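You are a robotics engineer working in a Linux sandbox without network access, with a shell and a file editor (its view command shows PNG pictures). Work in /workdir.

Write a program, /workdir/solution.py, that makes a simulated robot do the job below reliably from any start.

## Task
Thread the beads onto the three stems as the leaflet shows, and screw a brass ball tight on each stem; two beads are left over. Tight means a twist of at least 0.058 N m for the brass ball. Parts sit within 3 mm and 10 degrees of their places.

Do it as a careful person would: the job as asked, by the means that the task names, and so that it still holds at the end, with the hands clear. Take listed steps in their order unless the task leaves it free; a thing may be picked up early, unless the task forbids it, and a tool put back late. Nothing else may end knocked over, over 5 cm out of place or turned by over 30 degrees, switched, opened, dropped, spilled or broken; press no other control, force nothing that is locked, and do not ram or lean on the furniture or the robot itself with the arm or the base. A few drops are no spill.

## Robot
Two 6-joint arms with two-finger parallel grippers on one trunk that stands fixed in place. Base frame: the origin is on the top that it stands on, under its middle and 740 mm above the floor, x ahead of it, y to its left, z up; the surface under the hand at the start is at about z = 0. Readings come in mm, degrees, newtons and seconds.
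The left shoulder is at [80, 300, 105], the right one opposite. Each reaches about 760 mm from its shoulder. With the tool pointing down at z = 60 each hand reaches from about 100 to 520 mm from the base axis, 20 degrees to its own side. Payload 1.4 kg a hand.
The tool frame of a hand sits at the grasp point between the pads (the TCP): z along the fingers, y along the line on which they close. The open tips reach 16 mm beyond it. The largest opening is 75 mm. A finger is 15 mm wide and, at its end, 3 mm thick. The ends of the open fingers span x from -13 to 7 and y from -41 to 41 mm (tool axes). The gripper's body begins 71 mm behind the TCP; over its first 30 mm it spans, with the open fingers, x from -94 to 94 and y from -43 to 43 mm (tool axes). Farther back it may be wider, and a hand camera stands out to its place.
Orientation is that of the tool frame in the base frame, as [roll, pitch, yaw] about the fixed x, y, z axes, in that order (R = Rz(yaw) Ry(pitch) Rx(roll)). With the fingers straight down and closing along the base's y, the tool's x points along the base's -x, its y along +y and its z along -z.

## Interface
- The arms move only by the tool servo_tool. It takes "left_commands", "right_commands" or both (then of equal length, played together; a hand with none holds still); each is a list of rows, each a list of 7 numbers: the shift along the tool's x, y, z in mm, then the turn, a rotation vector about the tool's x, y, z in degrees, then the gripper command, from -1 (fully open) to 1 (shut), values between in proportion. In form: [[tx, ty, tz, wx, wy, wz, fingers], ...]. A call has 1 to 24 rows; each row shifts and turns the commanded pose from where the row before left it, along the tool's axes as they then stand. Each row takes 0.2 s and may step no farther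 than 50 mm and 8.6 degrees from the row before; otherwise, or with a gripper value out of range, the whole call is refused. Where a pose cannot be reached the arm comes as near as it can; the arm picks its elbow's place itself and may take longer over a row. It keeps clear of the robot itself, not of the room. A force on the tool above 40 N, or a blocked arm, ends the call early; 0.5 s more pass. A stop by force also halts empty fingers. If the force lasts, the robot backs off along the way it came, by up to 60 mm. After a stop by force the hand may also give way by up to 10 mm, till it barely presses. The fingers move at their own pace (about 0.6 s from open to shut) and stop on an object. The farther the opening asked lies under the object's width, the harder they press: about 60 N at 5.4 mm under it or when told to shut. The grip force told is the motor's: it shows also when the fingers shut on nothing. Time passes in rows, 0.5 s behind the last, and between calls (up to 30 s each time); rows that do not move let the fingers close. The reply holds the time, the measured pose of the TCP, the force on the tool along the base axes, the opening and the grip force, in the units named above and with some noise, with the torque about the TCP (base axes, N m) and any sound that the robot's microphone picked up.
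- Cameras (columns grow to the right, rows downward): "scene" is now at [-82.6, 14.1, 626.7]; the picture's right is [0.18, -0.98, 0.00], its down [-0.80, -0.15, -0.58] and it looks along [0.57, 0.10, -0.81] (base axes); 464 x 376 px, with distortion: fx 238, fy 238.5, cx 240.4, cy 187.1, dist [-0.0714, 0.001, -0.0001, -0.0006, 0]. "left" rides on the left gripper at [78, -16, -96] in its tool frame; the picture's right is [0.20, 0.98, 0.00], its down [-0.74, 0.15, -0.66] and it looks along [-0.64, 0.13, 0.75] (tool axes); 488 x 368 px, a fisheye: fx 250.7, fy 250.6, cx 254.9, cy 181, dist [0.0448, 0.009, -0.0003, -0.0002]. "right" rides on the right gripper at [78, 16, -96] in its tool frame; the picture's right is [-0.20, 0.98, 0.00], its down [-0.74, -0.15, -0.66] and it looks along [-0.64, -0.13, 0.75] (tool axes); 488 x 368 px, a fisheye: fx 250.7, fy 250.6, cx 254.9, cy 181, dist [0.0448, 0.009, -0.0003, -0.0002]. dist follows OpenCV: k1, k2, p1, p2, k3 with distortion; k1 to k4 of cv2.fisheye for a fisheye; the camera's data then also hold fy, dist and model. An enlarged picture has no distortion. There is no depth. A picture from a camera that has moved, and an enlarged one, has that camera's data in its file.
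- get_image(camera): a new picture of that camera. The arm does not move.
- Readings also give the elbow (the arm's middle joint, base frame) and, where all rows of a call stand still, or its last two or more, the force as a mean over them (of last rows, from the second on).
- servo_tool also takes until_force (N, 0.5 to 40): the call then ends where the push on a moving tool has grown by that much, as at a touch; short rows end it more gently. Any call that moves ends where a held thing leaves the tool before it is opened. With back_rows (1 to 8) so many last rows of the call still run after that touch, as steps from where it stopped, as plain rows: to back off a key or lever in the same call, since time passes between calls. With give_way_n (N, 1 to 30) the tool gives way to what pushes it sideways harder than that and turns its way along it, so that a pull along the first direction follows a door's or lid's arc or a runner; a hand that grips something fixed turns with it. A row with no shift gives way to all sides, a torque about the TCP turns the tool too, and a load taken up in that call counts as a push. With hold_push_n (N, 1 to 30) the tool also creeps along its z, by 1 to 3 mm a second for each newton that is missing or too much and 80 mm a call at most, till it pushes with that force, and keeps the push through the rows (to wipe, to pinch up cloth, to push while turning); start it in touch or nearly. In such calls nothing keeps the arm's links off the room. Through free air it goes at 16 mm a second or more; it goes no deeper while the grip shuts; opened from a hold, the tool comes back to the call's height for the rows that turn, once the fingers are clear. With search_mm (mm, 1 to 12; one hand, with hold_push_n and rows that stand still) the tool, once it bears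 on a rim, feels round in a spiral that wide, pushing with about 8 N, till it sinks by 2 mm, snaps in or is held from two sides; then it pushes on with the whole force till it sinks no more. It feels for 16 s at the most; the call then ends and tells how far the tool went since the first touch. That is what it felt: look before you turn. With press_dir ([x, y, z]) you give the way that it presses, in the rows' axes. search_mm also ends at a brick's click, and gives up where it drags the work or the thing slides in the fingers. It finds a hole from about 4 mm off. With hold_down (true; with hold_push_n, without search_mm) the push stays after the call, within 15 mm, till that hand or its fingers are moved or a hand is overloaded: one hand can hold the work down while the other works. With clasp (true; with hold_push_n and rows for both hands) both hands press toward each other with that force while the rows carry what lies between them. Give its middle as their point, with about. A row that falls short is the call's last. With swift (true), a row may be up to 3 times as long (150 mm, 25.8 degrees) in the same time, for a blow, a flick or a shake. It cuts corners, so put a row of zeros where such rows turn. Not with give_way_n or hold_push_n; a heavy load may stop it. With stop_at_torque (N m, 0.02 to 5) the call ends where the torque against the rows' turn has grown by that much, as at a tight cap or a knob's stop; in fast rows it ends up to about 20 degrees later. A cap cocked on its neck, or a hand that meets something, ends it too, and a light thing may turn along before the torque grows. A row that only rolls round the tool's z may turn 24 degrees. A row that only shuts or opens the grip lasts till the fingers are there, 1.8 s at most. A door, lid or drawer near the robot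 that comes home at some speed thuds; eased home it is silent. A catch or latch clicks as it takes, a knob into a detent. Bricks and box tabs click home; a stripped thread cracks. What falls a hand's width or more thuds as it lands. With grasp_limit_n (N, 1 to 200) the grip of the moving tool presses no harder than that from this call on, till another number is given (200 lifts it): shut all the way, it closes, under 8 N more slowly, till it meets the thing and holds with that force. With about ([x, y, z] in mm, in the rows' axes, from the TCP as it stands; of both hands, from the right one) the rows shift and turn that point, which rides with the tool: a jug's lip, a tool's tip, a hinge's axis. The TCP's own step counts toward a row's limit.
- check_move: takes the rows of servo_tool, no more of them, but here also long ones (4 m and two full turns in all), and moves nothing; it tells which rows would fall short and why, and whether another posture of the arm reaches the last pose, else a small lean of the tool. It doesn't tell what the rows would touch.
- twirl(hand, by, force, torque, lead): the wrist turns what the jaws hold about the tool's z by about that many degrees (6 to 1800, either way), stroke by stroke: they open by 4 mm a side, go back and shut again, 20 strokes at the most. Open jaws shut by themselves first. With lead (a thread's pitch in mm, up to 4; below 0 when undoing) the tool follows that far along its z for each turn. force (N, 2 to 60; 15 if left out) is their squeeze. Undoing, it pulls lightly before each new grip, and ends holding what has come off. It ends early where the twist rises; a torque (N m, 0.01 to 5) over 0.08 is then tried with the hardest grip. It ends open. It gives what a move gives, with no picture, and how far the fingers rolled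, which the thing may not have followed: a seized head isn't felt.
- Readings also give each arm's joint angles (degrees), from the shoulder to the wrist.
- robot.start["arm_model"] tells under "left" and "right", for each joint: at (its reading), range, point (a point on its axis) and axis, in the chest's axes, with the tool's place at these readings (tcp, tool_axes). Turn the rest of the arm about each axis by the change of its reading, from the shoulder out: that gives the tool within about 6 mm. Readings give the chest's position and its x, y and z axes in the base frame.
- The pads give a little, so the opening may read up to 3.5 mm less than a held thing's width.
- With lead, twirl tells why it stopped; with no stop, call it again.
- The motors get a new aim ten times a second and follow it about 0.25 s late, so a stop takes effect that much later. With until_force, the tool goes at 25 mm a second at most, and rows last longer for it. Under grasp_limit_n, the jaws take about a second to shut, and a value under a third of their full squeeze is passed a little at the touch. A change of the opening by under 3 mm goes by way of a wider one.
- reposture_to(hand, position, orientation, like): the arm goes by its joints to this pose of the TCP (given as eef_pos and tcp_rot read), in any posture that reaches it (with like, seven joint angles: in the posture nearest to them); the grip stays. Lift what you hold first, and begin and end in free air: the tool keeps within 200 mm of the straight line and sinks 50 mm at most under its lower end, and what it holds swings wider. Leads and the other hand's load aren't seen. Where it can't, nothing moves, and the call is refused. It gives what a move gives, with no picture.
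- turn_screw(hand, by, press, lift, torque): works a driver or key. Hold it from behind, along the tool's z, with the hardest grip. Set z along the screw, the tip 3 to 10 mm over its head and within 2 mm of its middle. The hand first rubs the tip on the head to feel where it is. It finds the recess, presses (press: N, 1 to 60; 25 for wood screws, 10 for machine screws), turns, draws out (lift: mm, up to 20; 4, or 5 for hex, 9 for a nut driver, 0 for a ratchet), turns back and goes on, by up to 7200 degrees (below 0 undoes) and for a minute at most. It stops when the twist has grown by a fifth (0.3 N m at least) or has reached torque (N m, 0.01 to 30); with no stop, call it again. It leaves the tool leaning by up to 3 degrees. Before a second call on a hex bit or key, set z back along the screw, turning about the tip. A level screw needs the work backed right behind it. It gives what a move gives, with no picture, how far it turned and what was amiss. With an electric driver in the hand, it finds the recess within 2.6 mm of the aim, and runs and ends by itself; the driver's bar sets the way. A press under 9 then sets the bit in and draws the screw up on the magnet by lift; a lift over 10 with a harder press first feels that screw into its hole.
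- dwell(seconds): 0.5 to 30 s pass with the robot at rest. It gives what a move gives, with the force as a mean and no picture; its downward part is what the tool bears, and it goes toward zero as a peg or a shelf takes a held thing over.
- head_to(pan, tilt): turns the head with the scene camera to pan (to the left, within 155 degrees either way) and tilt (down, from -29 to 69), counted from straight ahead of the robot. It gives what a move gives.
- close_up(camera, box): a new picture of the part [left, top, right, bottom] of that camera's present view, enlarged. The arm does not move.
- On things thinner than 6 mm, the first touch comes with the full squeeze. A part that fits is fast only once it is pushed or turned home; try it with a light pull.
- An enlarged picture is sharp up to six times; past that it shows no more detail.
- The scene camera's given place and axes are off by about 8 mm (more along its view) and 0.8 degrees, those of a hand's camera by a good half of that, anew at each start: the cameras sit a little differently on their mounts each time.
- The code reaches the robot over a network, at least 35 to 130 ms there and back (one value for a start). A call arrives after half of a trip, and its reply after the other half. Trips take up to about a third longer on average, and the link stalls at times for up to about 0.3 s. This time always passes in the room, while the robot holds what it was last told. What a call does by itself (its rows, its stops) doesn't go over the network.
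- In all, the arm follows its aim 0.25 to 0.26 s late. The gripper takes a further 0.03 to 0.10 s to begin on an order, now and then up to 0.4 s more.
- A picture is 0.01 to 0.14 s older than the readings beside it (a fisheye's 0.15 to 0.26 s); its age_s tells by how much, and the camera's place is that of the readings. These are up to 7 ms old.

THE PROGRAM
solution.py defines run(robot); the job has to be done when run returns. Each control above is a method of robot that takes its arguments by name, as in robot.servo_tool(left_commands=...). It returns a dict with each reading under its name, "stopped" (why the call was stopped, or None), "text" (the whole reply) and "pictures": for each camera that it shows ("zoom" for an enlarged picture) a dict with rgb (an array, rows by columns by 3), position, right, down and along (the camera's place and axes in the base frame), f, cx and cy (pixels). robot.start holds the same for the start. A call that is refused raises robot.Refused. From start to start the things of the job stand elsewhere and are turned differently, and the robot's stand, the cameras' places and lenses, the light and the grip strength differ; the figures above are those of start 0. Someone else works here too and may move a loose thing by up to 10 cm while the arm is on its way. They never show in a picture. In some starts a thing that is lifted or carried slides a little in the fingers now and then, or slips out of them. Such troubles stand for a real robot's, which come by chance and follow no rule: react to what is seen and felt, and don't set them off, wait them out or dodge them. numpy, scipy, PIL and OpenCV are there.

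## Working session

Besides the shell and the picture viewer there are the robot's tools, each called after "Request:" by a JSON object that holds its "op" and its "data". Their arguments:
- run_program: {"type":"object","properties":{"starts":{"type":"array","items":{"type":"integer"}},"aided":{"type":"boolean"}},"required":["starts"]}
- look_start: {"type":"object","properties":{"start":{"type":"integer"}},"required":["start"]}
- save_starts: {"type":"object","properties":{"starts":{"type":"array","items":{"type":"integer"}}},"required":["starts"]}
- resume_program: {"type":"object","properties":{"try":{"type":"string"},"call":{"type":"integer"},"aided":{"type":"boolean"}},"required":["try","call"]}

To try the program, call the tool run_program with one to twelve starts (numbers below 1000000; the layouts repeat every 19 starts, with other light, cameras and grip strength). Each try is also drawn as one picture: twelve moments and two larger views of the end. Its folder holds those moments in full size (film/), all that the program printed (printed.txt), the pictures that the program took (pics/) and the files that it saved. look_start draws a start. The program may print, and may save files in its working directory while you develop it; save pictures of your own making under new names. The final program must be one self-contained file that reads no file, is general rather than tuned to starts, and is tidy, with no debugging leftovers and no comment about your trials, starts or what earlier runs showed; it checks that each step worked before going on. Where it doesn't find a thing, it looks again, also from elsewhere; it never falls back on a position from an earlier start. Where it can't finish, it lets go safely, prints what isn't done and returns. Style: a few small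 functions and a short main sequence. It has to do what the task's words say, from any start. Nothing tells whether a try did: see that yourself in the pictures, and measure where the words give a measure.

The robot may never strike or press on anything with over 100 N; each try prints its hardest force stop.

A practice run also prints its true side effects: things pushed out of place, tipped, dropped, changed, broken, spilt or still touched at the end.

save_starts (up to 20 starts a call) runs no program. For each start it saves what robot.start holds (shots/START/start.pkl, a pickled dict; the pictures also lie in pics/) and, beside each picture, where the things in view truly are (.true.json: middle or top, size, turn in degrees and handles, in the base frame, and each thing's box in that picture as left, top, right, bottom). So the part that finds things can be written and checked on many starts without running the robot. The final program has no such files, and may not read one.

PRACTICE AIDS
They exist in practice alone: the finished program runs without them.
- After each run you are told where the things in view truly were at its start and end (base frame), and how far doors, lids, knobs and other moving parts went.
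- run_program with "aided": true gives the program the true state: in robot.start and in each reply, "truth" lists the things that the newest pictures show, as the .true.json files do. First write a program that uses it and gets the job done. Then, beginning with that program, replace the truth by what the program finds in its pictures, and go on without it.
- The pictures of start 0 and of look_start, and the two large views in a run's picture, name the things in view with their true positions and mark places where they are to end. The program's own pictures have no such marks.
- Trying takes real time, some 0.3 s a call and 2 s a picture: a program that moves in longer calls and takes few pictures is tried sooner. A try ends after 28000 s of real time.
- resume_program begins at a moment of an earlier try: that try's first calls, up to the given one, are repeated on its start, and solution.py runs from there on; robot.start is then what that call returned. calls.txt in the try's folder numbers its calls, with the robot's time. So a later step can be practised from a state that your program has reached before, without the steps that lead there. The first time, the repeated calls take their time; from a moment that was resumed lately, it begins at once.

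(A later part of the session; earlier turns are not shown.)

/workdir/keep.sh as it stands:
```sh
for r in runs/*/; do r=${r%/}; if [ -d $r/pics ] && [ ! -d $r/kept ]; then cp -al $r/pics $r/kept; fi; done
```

Request:
{"op": "run_program", "data": {"starts": [209,211,213,216,217,218,225,215,210,221,226,224], "aided": true}}

```text
start 209: the program ran to its end; ended at 1803 s after 898 calls; force stops 0; side effects: none; picture: runs/032_start209/film.png
truly, at the start (base frame, mm): orange disc bead middle [255.0, 145.0, 18.0], turned -90.0 degrees; teal round bead middle [179.0, -167.0, 9.0], turned 103.0 degrees; yellow barrel bead middle [449.0, -285.0, 25.0], turned 148.0 degrees; white round bead middle [398.0, -245.0, 21.0], turned -123.0 degrees; red double-cone bead middle [294.0, 108.0, 22.0], turned -169.0 degrees; blue barrel bead middle [308.0, -180.0, 25.0], turned -90.0 degrees; white cube bead middle [312.0, 286.0, 8.0], turned 131.0 degrees; red round bead middle [231.0, 204.0, 21.0], turned -177.0 degrees; teal barrel bead middle [225.0, -233.0, 25.0], turned 24.0 degrees; yellow double-cone bead middle [394.0, 156.0, 22.0], turned 9.0 degrees; teal disc bead middle [343.0, -275.0, 18.0], turned -115.0 degrees; blue cube bead middle [335.0, 176.0, 20.0], turned -101.0 degrees; yellow round bead middle [278.0, -237.0, 21.0], turned 23.0 degrees; white disc bead middle [361.0, -180.0, 18.0], turned -90.0 degrees; orange round bead middle [363.0, 241.0, 21.0], turned -86.0 degrees; brass ball middle [188.0, -47.0, 13.0], turned 0.0 degrees
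truly, at the end (base frame, mm): orange disc bead middle [315.0, 10.0, 41.0], turned -121.0 degrees; teal round bead middle [315.0, 11.0, 56.0], turned 121.0 degrees; yellow barrel bead middle [314.0, 11.0, 77.0], turned 172.0 degrees; white round bead middle [314.0, 11.0, 98.0], turned -113.0 degrees; red double-cone bead middle [314.0, 11.0, 116.0], turned 178.0 degrees; blue barrel bead middle [314.0, -46.0, 48.0], turned -70.0 degrees; white cube bead middle [314.0, -46.0, 69.0], turned 178.0 degrees; red round bead middle [314.0, -46.0, 86.0], turned 153.0 degrees; teal barrel bead middle [314.0, -46.0, 107.0], turned 61.0 degrees; yellow double-cone bead middle [314.0, -46.0, 129.0], turned -32.0 degrees; teal disc bead middle [313.0, -102.0, 41.0], turned -83.0 degrees; blue cube bead middle [313.0, -101.0, 55.0], turned -105.0 degrees; white disc bead middle [313.0, -102.0, 86.0], turned -114.0 degrees; orange round bead middle [313.0, -101.0, 100.0], turned -166.0 degrees; brass ball middle [315.0, 11.0, 139.0], turned -12.0 degrees; brass ball middle [314.0, -101.0, 122.0], turned -153.0 degrees
real s 2994 01:00:32

start 211: the program ran to its end; ended at 2118 s after 1045 calls; force stops 0; side effects: none; picture: runs/032_start211/film.png
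truly, at the start (base frame, mm): orange disc bead middle [108.0, 131.0, 6.0], turned -117.0 degrees; teal round bead middle [260.0, -151.0, 21.0], turned 11.0 degrees; yellow barrel bead middle [468.0, -220.0, 25.0], turned 4.0 degrees; white round bead middle [430.0, -171.0, 21.0], turned 89.0 degrees; red double-cone bead middle [308.0, 140.0, 22.0], turned -90.0 degrees; blue barrel bead middle [308.0, -130.0, 25.0], turned -90.0 degrees; white cube bead middle [295.0, 318.0, 8.0], turned 126.0 degrees; red round bead middle [234.0, 335.0, 9.0], turned 114.0 degrees; teal barrel bead middle [255.0, -185.0, 25.0], turned -90.0 degrees; yellow double-cone bead middle [361.0, 195.0, 22.0], turned -90.0 degrees; teal disc bead middle [321.0, -244.0, 18.0], turned 101.0 degrees; blue cube bead middle [281.0, 222.0, 20.0], turned 146.0 degrees; yellow round bead middle [308.0, -185.0, 21.0], turned -90.0 degrees; white disc bead middle [403.0, -80.0, 18.0], turned -171.0 degrees; orange round bead middle [340.0, 253.0, 21.0], turned 36.0 degrees; brass ball middle [381.0, 80.0, 25.0], turned -104.0 degrees
truly, at the end (base frame, mm): orange disc bead middle [315.0, 61.0, 41.0], turned -120.0 degrees; teal round bead middle [315.0, 62.0, 56.0], turned -30.0 degrees; yellow barrel bead middle [316.0, 62.0, 77.0], turned 48.0 degrees; white round bead middle [315.0, 61.0, 98.0], turned 88.0 degrees; red double-cone bead middle [316.0, 61.0, 116.0], turned -105.0 degrees; blue barrel bead middle [316.0, 6.0, 48.0], turned -70.0 degrees; white cube bead middle [316.0, 6.0, 69.0], turned 180.0 degrees; red round bead middle [316.0, 5.0, 86.0], turned 112.0 degrees; teal barrel bead middle [316.0, 5.0, 107.0], turned -49.0 degrees; yellow double-cone bead middle [315.0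, 5.0, 129.0], turned -130.0 degrees; teal disc bead middle [316.0, -51.0, 41.0], turned 153.0 degrees; blue cube bead middle [316.0, -51.0, 55.0], turned 175.0 degrees; white disc bead middle [316.0, -50.0, 86.0], turned 132.0 degrees; orange round bead middle [316.0, -50.0, 100.0], turned 6.0 degrees; brass ball middle [316.0, 61.0, 139.0], turned -22.0 degrees; brass ball middle [316.0, -51.0, 122.0], turned 174.0 degrees
real s 3397 01:07:14

start 213: the program ran to its end; ended at 1969 s after 984 calls; force stops 0; side effects: none; picture: runs/032_start213/film.png
truly, at the start (base frame, mm): orange disc bead middle [213.0, 222.0, 12.0], turned 107.0 degrees; teal round bead middle [251.0, -12.0, 21.0], turned 95.0 degrees; yellow barrel bead middle [401.0, -234.0, 25.0], turned -18.0 degrees; white round bead middle [361.0, -185.0, 21.0], turned -90.0 degrees; red double-cone bead middle [322.0, 161.0, 22.0], turned -12.0 degrees; blue barrel bead middle [324.0, -114.0, 25.0], turned 92.0 degrees; white cube bead middle [343.0, 317.0, 8.0], turned 108.0 degrees; red round bead middle [245.0, 289.0, 21.0], turned 37.0 degrees; teal barrel bead middle [255.0, -185.0, 25.0], turned -90.0 degrees; yellow double-cone bead middle [430.0, 212.0, 22.0], turned 150.0 degrees; teal disc bead middle [303.0, -224.0, 18.0], turned 12.0 degrees; blue cube bead middle [308.0, 195.0, 20.0], turned -90.0 degrees; yellow round bead middle [292.0, -163.0, 21.0], turned -127.0 degrees; white disc bead middle [457.0, -73.0, 18.0], turned -81.0 degrees; orange round bead middle [418.0, 271.0, 21.0], turned 147.0 degrees; brass ball middle [438.0, 164.0, 25.0], turned 153.0 degrees
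truly, at the end (base frame, mm): orange disc bead middle [314.0, 60.0, 41.0], turned 169.0 degrees; teal round bead middle [315.0, 60.0, 56.0], turned 84.0 degrees; yellow barrel bead middle [314.0, 60.0, 77.0], turned 20.0 degrees; white round bead middle [314.0, 60.0, 98.0], turned -90.0 degrees; red double-cone bead middle [314.0, 60.0, 116.0], turned 32.0 degrees; white cube bead middle [315.0, 4.0, 69.0], turned 179.0 degrees; red round bead middle [315.0, 4.0, 86.0], turned -6.0 degrees; teal barrel bead middle [314.0, 3.0, 107.0], turned -51.0 degrees; yellow double-cone bead middle [314.0, 4.0, 129.0], turned 123.0 degrees; teal disc bead middle [315.0, -53.0, 41.0], turned 63.0 degrees; blue cube bead middle [315.0, -52.0, 55.0], turned -93.0 degrees; white disc bead middle [314.0, -52.0, 86.0], turned -93.0 degrees; orange round bead middle [314.0, -52.0, 100.0], turned 149.0 degrees; brass ball middle [315.0, -52.0, 122.0], turned 107.0 degrees; brass ball middle [315.0, 4.0, 151.0], turned -6.0 degrees; brass ball middle [314.0, 60.0, 139.0], turned 19.0 degrees
real s 3242 01:04:14

start 216: the program ran to its end; ended at 1855 s after 938 calls; force stops 0; side effects: none; picture: runs/032_start216/film.png
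truly, at the start (base frame, mm): orange disc bead middle [236.0, 208.0, 18.0], turned -31.0 degrees; teal round bead middle [234.0, -99.0, 21.0], turned 91.0 degrees; yellow barrel bead middle [430.0, -260.0, 25.0], turned -22.0 degrees; white round bead middle [386.0, -216.0, 21.0], turned 75.0 degrees; red double-cone bead middle [308.0, 140.0, 22.0], turned -90.0 degrees; blue barrel bead middle [308.0, -130.0, 25.0], turned -90.0 degrees; white cube bead middle [335.0, 311.0, 8.0], turned -1.0 degrees; red round bead middle [255.0, 250.0, 21.0], turned -90.0 degrees; teal barrel bead middle [232.0, -165.0, 25.0], turned -50.0 degrees; yellow double-cone bead middle [443.0, 193.0, 22.0], turned -96.0 degrees; teal disc bead middle [268.0, -293.0, 11.0], turned -20.0 degrees; blue cube bead middle [308.0, 195.0, 20.0], turned -90.0 degrees; yellow round bead middle [310.0, -173.0, 21.0], turned 8.0 degrees; white disc bead middle [361.0, -130.0, 18.0], turned -90.0 degrees; orange round bead middle [389.0, 228.0, 21.0], turned 158.0 degrees; brass ball middle [198.0, 89.0, 13.0], turned -178.0 degrees
truly, at the end (base frame, mm): orange disc bead middle [315.0, 62.0, 41.0], turned -65.0 degrees; teal round bead middle [315.0, 61.0, 56.0], turned 125.0 degrees; yellow barrel bead middle [315.0, 62.0, 77.0], turned 6.0 degrees; white round bead middle [315.0, 61.0, 98.0], turned 76.0 degrees; red double-cone bead middle [314.0, 62.0, 116.0], turned -98.0 degrees; white cube bead middle [315.0, 5.0, 69.0], turned -91.0 degrees; red round bead middle [315.0, 5.0, 86.0], turned -115.0 degrees; teal barrel bead middle [315.0, 5.0, 107.0], turned -19.0 degrees; yellow double-cone bead middle [315.0, 5.0, 129.0], turned -119.0 degrees; teal disc bead middle [315.0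, -51.0, 41.0], turned 89.0 degrees; blue cube bead middle [315.0, -51.0, 55.0], turned -96.0 degrees; white disc bead middle [315.0, -51.0, 86.0], turned -101.0 degrees; orange round bead middle [315.0, -51.0, 100.0], turned 145.0 degrees; brass ball middle [315.0, 6.0, 151.0], turned 138.0 degrees; brass ball middle [315.0, 62.0, 139.0], turned 108.0 degrees; brass ball middle [315.0, -50.0, 122.0], turned -142.0 degrees
real s 3244 01:04:01

start 217: the program ran to its end; ended at 1999 s after 976 calls; force stops 0; side effects: none; picture: runs/032_start217/film.png
truly, at the start (base frame, mm): orange disc bead middle [121.0, 60.0, 6.0], turned 10.0 degrees; teal round bead middle [288.0, -179.0, 21.0], turned 99.0 degrees; yellow barrel bead middle [427.0, -282.0, 25.0], turned -29.0 degrees; white round bead middle [426.0, -218.0, 21.0], turned -58.0 degrees; red double-cone bead middle [308.0, 90.0, 22.0], turned -90.0 degrees; blue barrel bead middle [333.0, -175.0, 25.0], turned -111.0 degrees; white cube bead middle [308.0, 200.0, 20.0], turned -90.0 degrees; red round bead middle [279.0, 309.0, 9.0], turned 163.0 degrees; teal barrel bead middle [210.0, -250.0, 13.0], turned -123.0 degrees; yellow double-cone bead middle [361.0, 145.0, 22.0], turned -90.0 degrees; teal disc bead middle [338.0, -285.0, 18.0], turned 83.0 degrees; blue cube bead middle [308.0, 145.0, 20.0], turned -90.0 degrees; yellow round bead middle [308.0, -235.0, 21.0], turned -90.0 degrees; white disc bead middle [412.0, -123.0, 18.0], turned -79.0 degrees; orange round bead middle [385.0, 287.0, 9.0], turned 151.0 degrees; brass ball middle [235.0, -22.0, 25.0], turned 4.0 degrees
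truly, at the end (base frame, mm): red double-cone bead middle [314.0, 10.0, 116.0], turned -105.0 degrees; white cube bead middle [314.0, -46.0, 69.0], turned -91.0 degrees; red round bead middle [315.0, -47.0, 86.0], turned 120.0 degrees; teal barrel bead middle [314.0, -46.0, 107.0], turned -94.0 degrees; yellow double-cone bead middle [314.0, -46.0, 129.0], turned -108.0 degrees; teal disc bead middle [313.0, -102.0, 41.0], turned 139.0 degrees; blue cube bead middle [314.0, -102.0, 55.0], turned -91.0 degrees; white disc bead middle [314.0, -103.0, 86.0], turned -103.0 degrees; orange round bead middle [314.0, -103.0, 100.0], turned 63.0 degrees; brass ball middle [315.0, 10.0, 139.0], turned -157.0 degrees; brass ball middle [314.0, -46.0, 151.0], turned 5.0 degrees; brass ball middle [313.0, -102.0, 122.0], turned 118.0 degrees; red barrel bead middle [255.0, -290.0, 25.0], turned -90.0 degrees
real s 3334 01:06:17

start 218: the program ran to its end; ended at 1881 s after 935 calls; force stops 0; side effects: none; picture: runs/032_start218/film.png
truly, at the start (base frame, mm): orange disc bead middle [244.0, 183.0, 18.0], turned 10.0 degrees; teal round bead middle [225.0, -180.0, 21.0], turned -165.0 degrees; yellow barrel bead middle [408.0, -331.0, 25.0], turned -38.0 degrees; white round bead middle [351.0, -250.0, 21.0], turned 0.0 degrees; red double-cone bead middle [332.0, 92.0, 22.0], turned -144.0 degrees; blue barrel bead middle [299.0, -202.0, 25.0], turned 10.0 degrees; white cube bead middle [308.0, 200.0, 20.0], turned -90.0 degrees; red round bead middle [283.0, 236.0, 21.0], turned 166.0 degrees; teal barrel bead middle [255.0, -235.0, 25.0], turned -90.0 degrees; yellow double-cone bead middle [411.0, 139.0, 22.0], turned 57.0 degrees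; teal disc bead middle [301.0, -343.0, 11.0], turned 31.0 degrees; blue cube bead middle [308.0, 145.0, 20.0], turned -90.0 degrees; yellow round bead middle [308.0, -235.0, 21.0], turned -90.0 degrees; white disc bead middle [449.0, -173.0, 18.0], turned 114.0 degrees; orange round bead middle [429.0, 221.0, 21.0], turned 52.0 degrees; brass ball middle [242.0, 252.0, 13.0], turned 13.0 degrees
truly, at the end (base frame, mm): orange disc bead middle [315.0, 10.0, 41.0], turned -21.0 degrees; red double-cone bead middle [315.0, 10.0, 116.0], turned -145.0 degrees; white cube bead middle [314.0, -46.0, 69.0], turned 158.0 degrees; red round bead middle [314.0, -46.0, 86.0], turned 106.0 degrees; teal barrel bead middle [314.0, -46.0, 107.0], turned -41.0 degrees; yellow double-cone bead middle [314.0, -46.0, 129.0], turned 26.0 degrees; blue cube bead middle [313.0, -102.0, 55.0], turned -59.0 degrees; white disc bead middle [313.0, -103.0, 86.0], turned 103.0 degrees; orange round bead middle [313.0, -102.0, 100.0], turned -21.0 degrees; brass ball middle [314.0, -46.0, 151.0], turned 35.0 degrees; brass ball middle [314.0, 10.0, 139.0], turned 82.0 degrees; brass ball middle [313.0, -102.0, 122.0], turned -143.0 degrees; red barrel bead middle [255.0, -290.0, 25.0], turned -90.0 degrees
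real s 3180 01:03:12

start 225: the program ran to its end; ended at 1846 s after 874 calls; force stops 0; side effects: none; picture: runs/032_start225/film.png
truly, at the start (base frame, mm): orange disc bead middle [180.0, 210.0, 18.0], turned -165.0 degrees; teal round bead middle [191.0, -151.0, 21.0], turned -31.0 degrees; yellow barrel bead middle [371.0, -290.0, 25.0], turned 89.0 degrees; white round bead middle [419.0, -226.0, 21.0], turned -149.0 degrees; red double-cone bead middle [248.0, 97.0, 22.0], turned -75.0 degrees; blue barrel bead middle [258.0, -180.0, 25.0], turned -90.0 degrees; white cube bead middle [227.0, 267.0, 8.0], turned 147.0 degrees; red round bead middle [176.0, 266.0, 9.0], turned 147.0 degrees; teal barrel bead middle [205.0, -235.0, 25.0], turned -90.0 degrees; yellow double-cone bead middle [400.0, 194.0, 22.0], turned 41.0 degrees; teal disc bead middle [268.0, -301.0, 18.0], turned -169.0 degrees; blue cube bead middle [258.0, 145.0, 20.0], turned -90.0 degrees; yellow round bead middle [258.0, -235.0, 21.0], turned -90.0 degrees; white disc bead middle [412.0, -160.0, 18.0], turned -81.0 degrees; orange round bead middle [339.0, 268.0, 9.0], turned 50.0 degrees; brass ball middle [354.0, -149.0, 25.0], turned 21.0 degrees
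truly, at the end (base frame, mm): orange disc bead middle [264.0, 11.0, 41.0], turned 161.0 degrees; teal round bead middle [264.0, 10.0, 56.0], turned -14.0 degrees; yellow barrel bead middle [264.0, 10.0, 77.0], turned 89.0 degrees; white round bead middle [264.0, 10.0, 98.0], turned -149.0 degrees; red double-cone bead middle [264.0, 10.0, 116.0], turned -87.0 degrees; blue barrel bead middle [263.0, -45.0, 48.0], turned -106.0 degrees; white cube bead middle [264.0, -45.0, 69.0], turned 59.0 degrees; red round bead middle [263.0, -46.0, 86.0], turned -152.0 degrees; teal barrel bead middle [264.0, -46.0, 107.0], turned -52.0 degrees; yellow double-cone bead middle [264.0, -45.0, 129.0], turned 3.0 degrees; teal disc bead middle [263.0, -101.0, 41.0], turned -110.0 degrees; blue cube bead middle [263.0, -102.0, 55.0], turned -95.0 degrees; white disc bead middle [263.0, -102.0, 86.0], turned -82.0 degrees; orange round bead middle [262.0, -101.0, 100.0], turned -69.0 degrees; brass ball middle [264.0, -45.0, 151.0], turned -17.0 degrees; brass ball middle [264.0, 11.0, 139.0], turned -66.0 degrees
real s 3171 01:02:52

start 215: the program ran to its end; ended at 1684 s after 725 calls; force stops 0; side effects: none; picture: runs/032_start215/film.png
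truly, at the start (base frame, mm): orange disc bead middle [109.0, 144.0, 6.0], turned -52.0 degrees; teal round bead middle [254.0, -98.0, 21.0], turned -52.0 degrees; yellow barrel bead middle [392.0, -195.0, 25.0], turned -36.0 degrees; white round bead middle [352.0, -154.0, 21.0], turned -57.0 degrees; red double-cone bead middle [330.0, 193.0, 22.0], turned 28.0 degrees; blue barrel bead middle [308.0, -80.0, 25.0], turned -90.0 degrees; white cube bead middle [317.0, 327.0, 20.0], turned 63.0 degrees; red round bead middle [241.0, 292.0, 21.0], turned -162.0 degrees; teal barrel bead middle [190.0, -165.0, 13.0], turned -167.0 degrees; yellow double-cone bead middle [361.0, 245.0, 22.0], turned -90.0 degrees; teal disc bead middle [293.0, -253.0, 6.0], turned 80.0 degrees; blue cube bead middle [308.0, 245.0, 20.0], turned -90.0 degrees; yellow round bead middle [308.0, -135.0, 21.0], turned -90.0 degrees; white disc bead middle [361.0, -80.0, 18.0], turned -90.0 degrees; orange round bead middle [393.0, 332.0, 21.0], turned 141.0 degrees; brass ball middle [212.0, 81.0, 13.0], turned 93.0 degrees
truly, at the end (base frame, mm): orange disc bead middle [48.0, 103.0, 6.0], turned -73.0 degrees; teal round bead middle [254.0, -98.0, 21.0], turned -52.0 degrees; white round bead middle [352.0, -154.0, 21.0], turned -57.0 degrees; red double-cone bead middle [330.0, 193.0, 22.0], turned 28.0 degrees; white cube bead middle [317.0, 327.0, 20.0], turned 63.0 degrees; red round bead middle [241.0, 292.0, 21.0], turned -162.0 degrees; teal barrel bead middle [190.0, -165.0, 13.0], turned -167.0 degrees; yellow double-cone bead middle [361.0, 245.0, 22.0], turned -90.0 degrees; teal disc bead middle [293.0, -253.0, 6.0], turned 80.0 degrees; blue cube bead middle [308.0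, 245.0, 20.0], turned -90.0 degrees; yellow round bead middle [308.0, -135.0, 21.0], turned -90.0 degrees; white disc bead middle [361.0, -80.0, 18.0], turned -90.0 degrees; orange round bead middle [393.0, 332.0, 21.0], turned 141.0 degrees; brass ball middle [212.0, 81.0, 13.0], turned 93.0 degrees; brass ball middle [383.0, 60.0, 25.0], turned 133.0 degrees; red barrel bead middle [255.0, -190.0, 25.0], turned -90.0 degrees
0 the fingers didn't close on the disc
0 no orange disc is to be seen
0 no orange disc is to be seen
0 no orange disc is to be seen
0 no orange disc is to be seen
0 no orange disc is to be seen
1 orange disc is not on the left stem
1 teal round is not on the left stem
1 yellow barrel is not on the left stem
1 white round is not on the left stem
1 red double-cone is not on the left stem
1 blue barrel is not on the middle stem
1 white cube is not on the middle stem
1 red round is not on the middle stem
1 teal barrel is not on the middle stem
1 yellow double-cone is not on the middle stem
1 teal disc is not on the right stem
1 blue cube is not on the right stem
1 yellow round is not on the right stem
1 white disc is not on the right stem
1 orange round is not on the right stem
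1 brass ball is not on the right stem
1 brass ball is not tight on the right stem
1 brass ball is not on the left stem
1 brass ball is not tight on the left stem
1 brass ball is not on the middle stem
1 brass ball is not tight on the middle stem
real s 1874 00:42:27

start 210: the program ran to its end; ended at 2027 s after 991 calls; force stops 0; side effects: none; picture: runs/032_start210/film.png
truly, at the start (base frame, mm): orange disc bead middle [255.0, 245.0, 18.0], turned -90.0 degrees; teal round bead middle [206.0, 8.0, 9.0], turned 123.0 degrees; yellow barrel bead middle [368.0, -184.0, 25.0], turned -73.0 degrees; white round bead middle [361.0, -135.0, 21.0], turned -90.0 degrees; red double-cone bead middle [308.0, 190.0, 22.0], turned -90.0 degrees; blue barrel bead middle [308.0, -80.0, 25.0], turned -90.0 degrees; white cube bead middle [314.0, 367.0, 8.0], turned -169.0 degrees; red round bead middle [243.0, 384.0, 9.0], turned 101.0 degrees; teal barrel bead middle [233.0, -130.0, 25.0], turned -11.0 degrees; yellow double-cone bead middle [389.0, 217.0, 22.0], turned 89.0 degrees; teal disc bead middle [308.0, -190.0, 18.0], turned -90.0 degrees; blue cube bead middle [286.0, 283.0, 20.0], turned -142.0 degrees; yellow round bead middle [308.0, -135.0, 21.0], turned -90.0 degrees; white disc bead middle [361.0, -80.0, 18.0], turned -90.0 degrees; orange round bead middle [388.0, 378.0, 9.0], turned 18.0 degrees; brass ball middle [254.0, 8.0, 25.0], turned -6.0 degrees
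truly, at the end (base frame, mm): orange disc bead middle [314.0, 112.0, 41.0], turned -153.0 degrees; teal round bead middle [314.0, 112.0, 56.0], turned 113.0 degrees; yellow barrel bead middle [314.0, 111.0, 77.0], turned -72.0 degrees; white round bead middle [314.0, 112.0, 98.0], turned -132.0 degrees; red double-cone bead middle [314.0, 112.0, 116.0], turned -101.0 degrees; white cube bead middle [315.0, 55.0, 69.0], turned -180.0 degrees; red round bead middle [316.0, 55.0, 86.0], turned 88.0 degrees; teal barrel bead middle [315.0, 55.0, 107.0], turned 13.0 degrees; yellow double-cone bead middle [315.0, 56.0, 129.0], turned 60.0 degrees; teal disc bead middle [315.0, 0.0, 41.0], turned -62.0 degrees; blue cube bead middle [316.0, -1.0, 55.0], turned -174.0 degrees; white disc bead middle [316.0, -1.0, 86.0], turned -106.0 degrees; orange round bead middle [316.0, 0.0, 100.0], turned -23.0 degrees; brass ball middle [315.0, 56.0, 151.0], turned -17.0 degrees; brass ball middle [316.0, 0.0, 122.0], turned -173.0 degrees; brass ball middle [314.0, 112.0, 139.0], turned 154.0 degrees
real s 3446 01:08:06

start 221: the program ran to its end; ended at 2160 s after 1088 calls; force stops 0; side effects: none; picture: runs/032_start221/film.png
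truly, at the start (base frame, mm): orange disc bead middle [266.0, 162.0, 18.0], turned -121.0 degrees; teal round bead middle [200.0, -137.0, 10.0], turned 64.0 degrees; yellow barrel bead middle [430.0, -265.0, 25.0], turned -25.0 degrees; white round bead middle [412.0, -231.0, 21.0], turned 177.0 degrees; red double-cone bead middle [291.0, 75.0, 22.0], turned -173.0 degrees; blue barrel bead middle [345.0, -181.0, 25.0], turned 94.0 degrees; white cube bead middle [308.0, 200.0, 20.0], turned -90.0 degrees; red round bead middle [206.0, 233.0, 9.0], turned 48.0 degrees; teal barrel bead middle [255.0, -235.0, 25.0], turned -90.0 degrees; yellow double-cone bead middle [361.0, 145.0, 22.0], turned -90.0 degrees; teal disc bead middle [308.0, -290.0, 18.0], turned -90.0 degrees; blue cube bead middle [308.0, 145.0, 20.0], turned -90.0 degrees; yellow round bead middle [305.0, -218.0, 21.0], turned -91.0 degrees; white disc bead middle [414.0, -108.0, 18.0], turned 175.0 degrees; orange round bead middle [410.0, 287.0, 9.0], turned -34.0 degrees; brass ball middle [390.0, -21.0, 25.0], turned 25.0 degrees
truly, at the end (base frame, mm): orange disc bead middle [315.0, 10.0, 41.0], turned -155.0 degrees; white round bead middle [315.0, 9.0, 98.0], turned 176.0 degrees; red double-cone bead middle [314.0, 10.0, 116.0], turned -166.0 degrees; white cube bead middle [314.0, -46.0, 69.0], turned 179.0 degrees; red round bead middle [314.0, -47.0, 86.0], turned -117.0 degrees; teal barrel bead middle [314.0, -46.0, 107.0], turned -84.0 degrees; yellow double-cone bead middle [314.0, -46.0, 129.0], turned -122.0 degrees; blue cube bead middle [313.0, -102.0, 55.0], turned -92.0 degrees; orange round bead middle [313.0, -102.0, 100.0], turned -125.0 degrees; brass ball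 middle [315.0, 10.0, 139.0], turned -93.0 degrees; brass ball middle [314.0, -46.0, 151.0], turned -113.0 degrees; brass ball middle [314.0, -102.0, 122.0], turned 68.0 degrees; red barrel bead middle [255.0, -290.0, 25.0], turned -90.0 degrees
6 there is no clear way to a pose
7 the red round doesn't go onto its stem
real s 3540 01:10:11

start 226: the program ran to its end; ended at 1832 s after 928 calls; force stops 0; side effects: none; picture: runs/032_start226/film.png
truly, at the start (base frame, mm): orange disc bead middle [205.0, 145.0, 18.0], turned -90.0 degrees; teal round bead middle [183.0, -126.0, 21.0], turned -148.0 degrees; yellow barrel bead middle [367.0, -325.0, 25.0], turned 59.0 degrees; white round bead middle [321.0, -255.0, 21.0], turned -72.0 degrees; red double-cone bead middle [265.0, 98.0, 22.0], turned -36.0 degrees; blue barrel bead middle [252.0, -163.0, 25.0], turned 125.0 degrees; white cube bead middle [258.0, 200.0, 20.0], turned -90.0 degrees; red round bead middle [203.0, 274.0, 9.0], turned -138.0 degrees; teal barrel bead middle [185.0, -237.0, 25.0], turned -109.0 degrees; yellow double-cone bead middle [353.0, 181.0, 22.0], turned 60.0 degrees; teal disc bead middle [229.0, -327.0, 18.0], turned -88.0 degrees; blue cube bead middle [258.0, 145.0, 20.0], turned -90.0 degrees; yellow round bead middle [268.0, -217.0, 21.0], turned -47.0 degrees; white disc bead middle [311.0, -180.0, 18.0], turned -90.0 degrees; orange round bead middle [394.0, 231.0, 21.0], turned -45.0 degrees; brass ball middle [417.0, 138.0, 25.0], turned 86.0 degrees
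truly, at the end (base frame, mm): orange disc bead middle [264.0, 10.0, 41.0], turned -110.0 degrees; teal round bead middle [264.0, 10.0, 56.0], turned -141.0 degrees; yellow barrel bead middle [264.0, 10.0, 77.0], turned 46.0 degrees; white round bead middle [264.0, 10.0, 98.0], turned -34.0 degrees; red double-cone bead middle [264.0, 10.0, 116.0], turned -54.0 degrees; white cube bead middle [264.0, -46.0, 69.0], turned -174.0 degrees; red round bead middle [264.0, -47.0, 86.0], turned 151.0 degrees; teal barrel bead middle [264.0, -47.0, 107.0], turned -84.0 degrees; yellow double-cone bead middle [263.0, -46.0, 129.0], turned 18.0 degrees; teal disc bead middle [263.0, -103.0, 41.0], turned -29.0 degrees; blue cube bead middle [263.0, -103.0, 55.0], turned -82.0 degrees; white disc bead middle [263.0, -103.0, 86.0], turned -102.0 degrees; orange round bead middle [263.0, -102.0, 100.0], turned -127.0 degrees; brass ball middle [263.0, -102.0, 122.0], turned 71.0 degrees; brass ball middle [264.0, 10.0, 139.0], turned 126.0 degrees; brass ball middle [264.0, -46.0, 151.0], turned -178.0 degrees
real s 3092 01:02:38

start 224: the program ran to its end; ended at 2042 s after 1303 calls; force stops 0; side effects: none; picture: runs/032_start224/film.png
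truly, at the start (base frame, mm): orange disc bead middle [133.0, 218.0, 6.0], turned 96.0 degrees; teal round bead middle [175.0, -112.0, 21.0], turned 20.0 degrees; yellow barrel bead middle [368.0, -250.0, 25.0], turned 55.0 degrees; white round bead middle [334.0, -186.0, 21.0], turned 165.0 degrees; red double-cone bead middle [247.0, 149.0, 22.0], turned 138.0 degrees; blue barrel bead middle [301.0, -136.0, 25.0], turned 141.0 degrees; white cube bead middle [277.0, 307.0, 8.0], turned -112.0 degrees; red round bead middle [177.0, 276.0, 21.0], turned -8.0 degrees; teal barrel bead middle [132.0, -167.0, 13.0], turned -20.0 degrees; yellow double-cone bead middle [392.0, 231.0, 22.0], turned -37.0 degrees; teal disc bead middle [258.0, -240.0, 18.0], turned -90.0 degrees; blue cube bead middle [258.0, 195.0, 20.0], turned -90.0 degrees; yellow round bead middle [258.0, -185.0, 21.0], turned -90.0 degrees; white disc bead middle [381.0, -71.0, 18.0], turned 86.0 degrees; orange round bead middle [353.0, 321.0, 9.0], turned 142.0 degrees; brass ball middle [144.0, -38.0, 13.0], turned 77.0 degrees
truly, at the end (base frame, mm): orange disc bead middle [265.0, 61.0, 41.0], turned 79.0 degrees; teal round bead middle [265.0, 60.0, 56.0], turned 41.0 degrees; yellow barrel bead middle [264.0, 60.0, 77.0], turned 55.0 degrees; white round bead middle [265.0, 60.0, 98.0], turned 164.0 degrees; red double-cone bead middle [265.0, 60.0, 116.0], turned 127.0 degrees; blue barrel bead middle [265.0, 4.0, 48.0], turned 157.0 degrees; white cube bead middle [265.0, 4.0, 69.0], turned 150.0 degrees; red round bead middle [266.0, 5.0, 86.0], turned -76.0 degrees; teal barrel bead middle [265.0, 5.0, 107.0], turned -4.0 degrees; yellow double-cone bead middle [265.0, 5.0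, 129.0], turned -78.0 degrees; teal disc bead middle [266.0, -52.0, 41.0], turned -30.0 degrees; blue cube bead middle [265.0, -51.0, 55.0], turned -90.0 degrees; white disc bead middle [265.0, -52.0, 86.0], turned 74.0 degrees; orange round bead middle [266.0, -51.0, 100.0], turned 91.0 degrees; brass ball middle [265.0, -51.0, 122.0], turned 112.0 degrees; brass ball middle [265.0, 61.0, 139.0], turned 84.0 degrees
real s 3397 01:07:51
```

```bash
cd /workdir && sh keep.sh; ls runs | tail -20; wc -l src/*.py; cat build.py
```

```text
031_start200
031_start201
031_start202
031_start203
031_start204
031_start205
031_start207
031_start208
032_start209
032_start210
032_start211
032_start213
032_start215
032_start216
032_start217
032_start218
032_start221
032_start224
032_start225
032_start226
   86 src/a_geom.py
  134 src/b_track.py
  182 src/c_arm.py
   78 src/d_see.py
  215 src/e_things.py
  186 src/f_survey.py
  241 src/g_plan.py
  124 src/h_move.py
  145 src/i_look.py
  274 src/j_job.py
 1665 total
"""python3 build.py [dev/main.py]  -> solution.py (dev build with a dev main + recorder, or the final build)"""
import sys,glob,re
def source(dev=True):
    s=''.join(open(f).read() for f in sorted(glob.glob('/workdir/src/*.py')))
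    if not dev: s=''.join(l for l in s.splitlines(True) if '#DEV' not in l)
    return s
if __name__=='__main__':
    if sys.argv[1:]==['final']: s=source(False)
    else: s=source()+'\nnp.set_printoptions(precision=2,suppress=True,linewidth=200)\n'+''.join(open(f).read() for f in sys.argv[1:])+open('devlog.py').read()
    compile(s,'solution.py','exec');open('solution.py','w').write(s);print(len(s.splitlines()),'lines')
```

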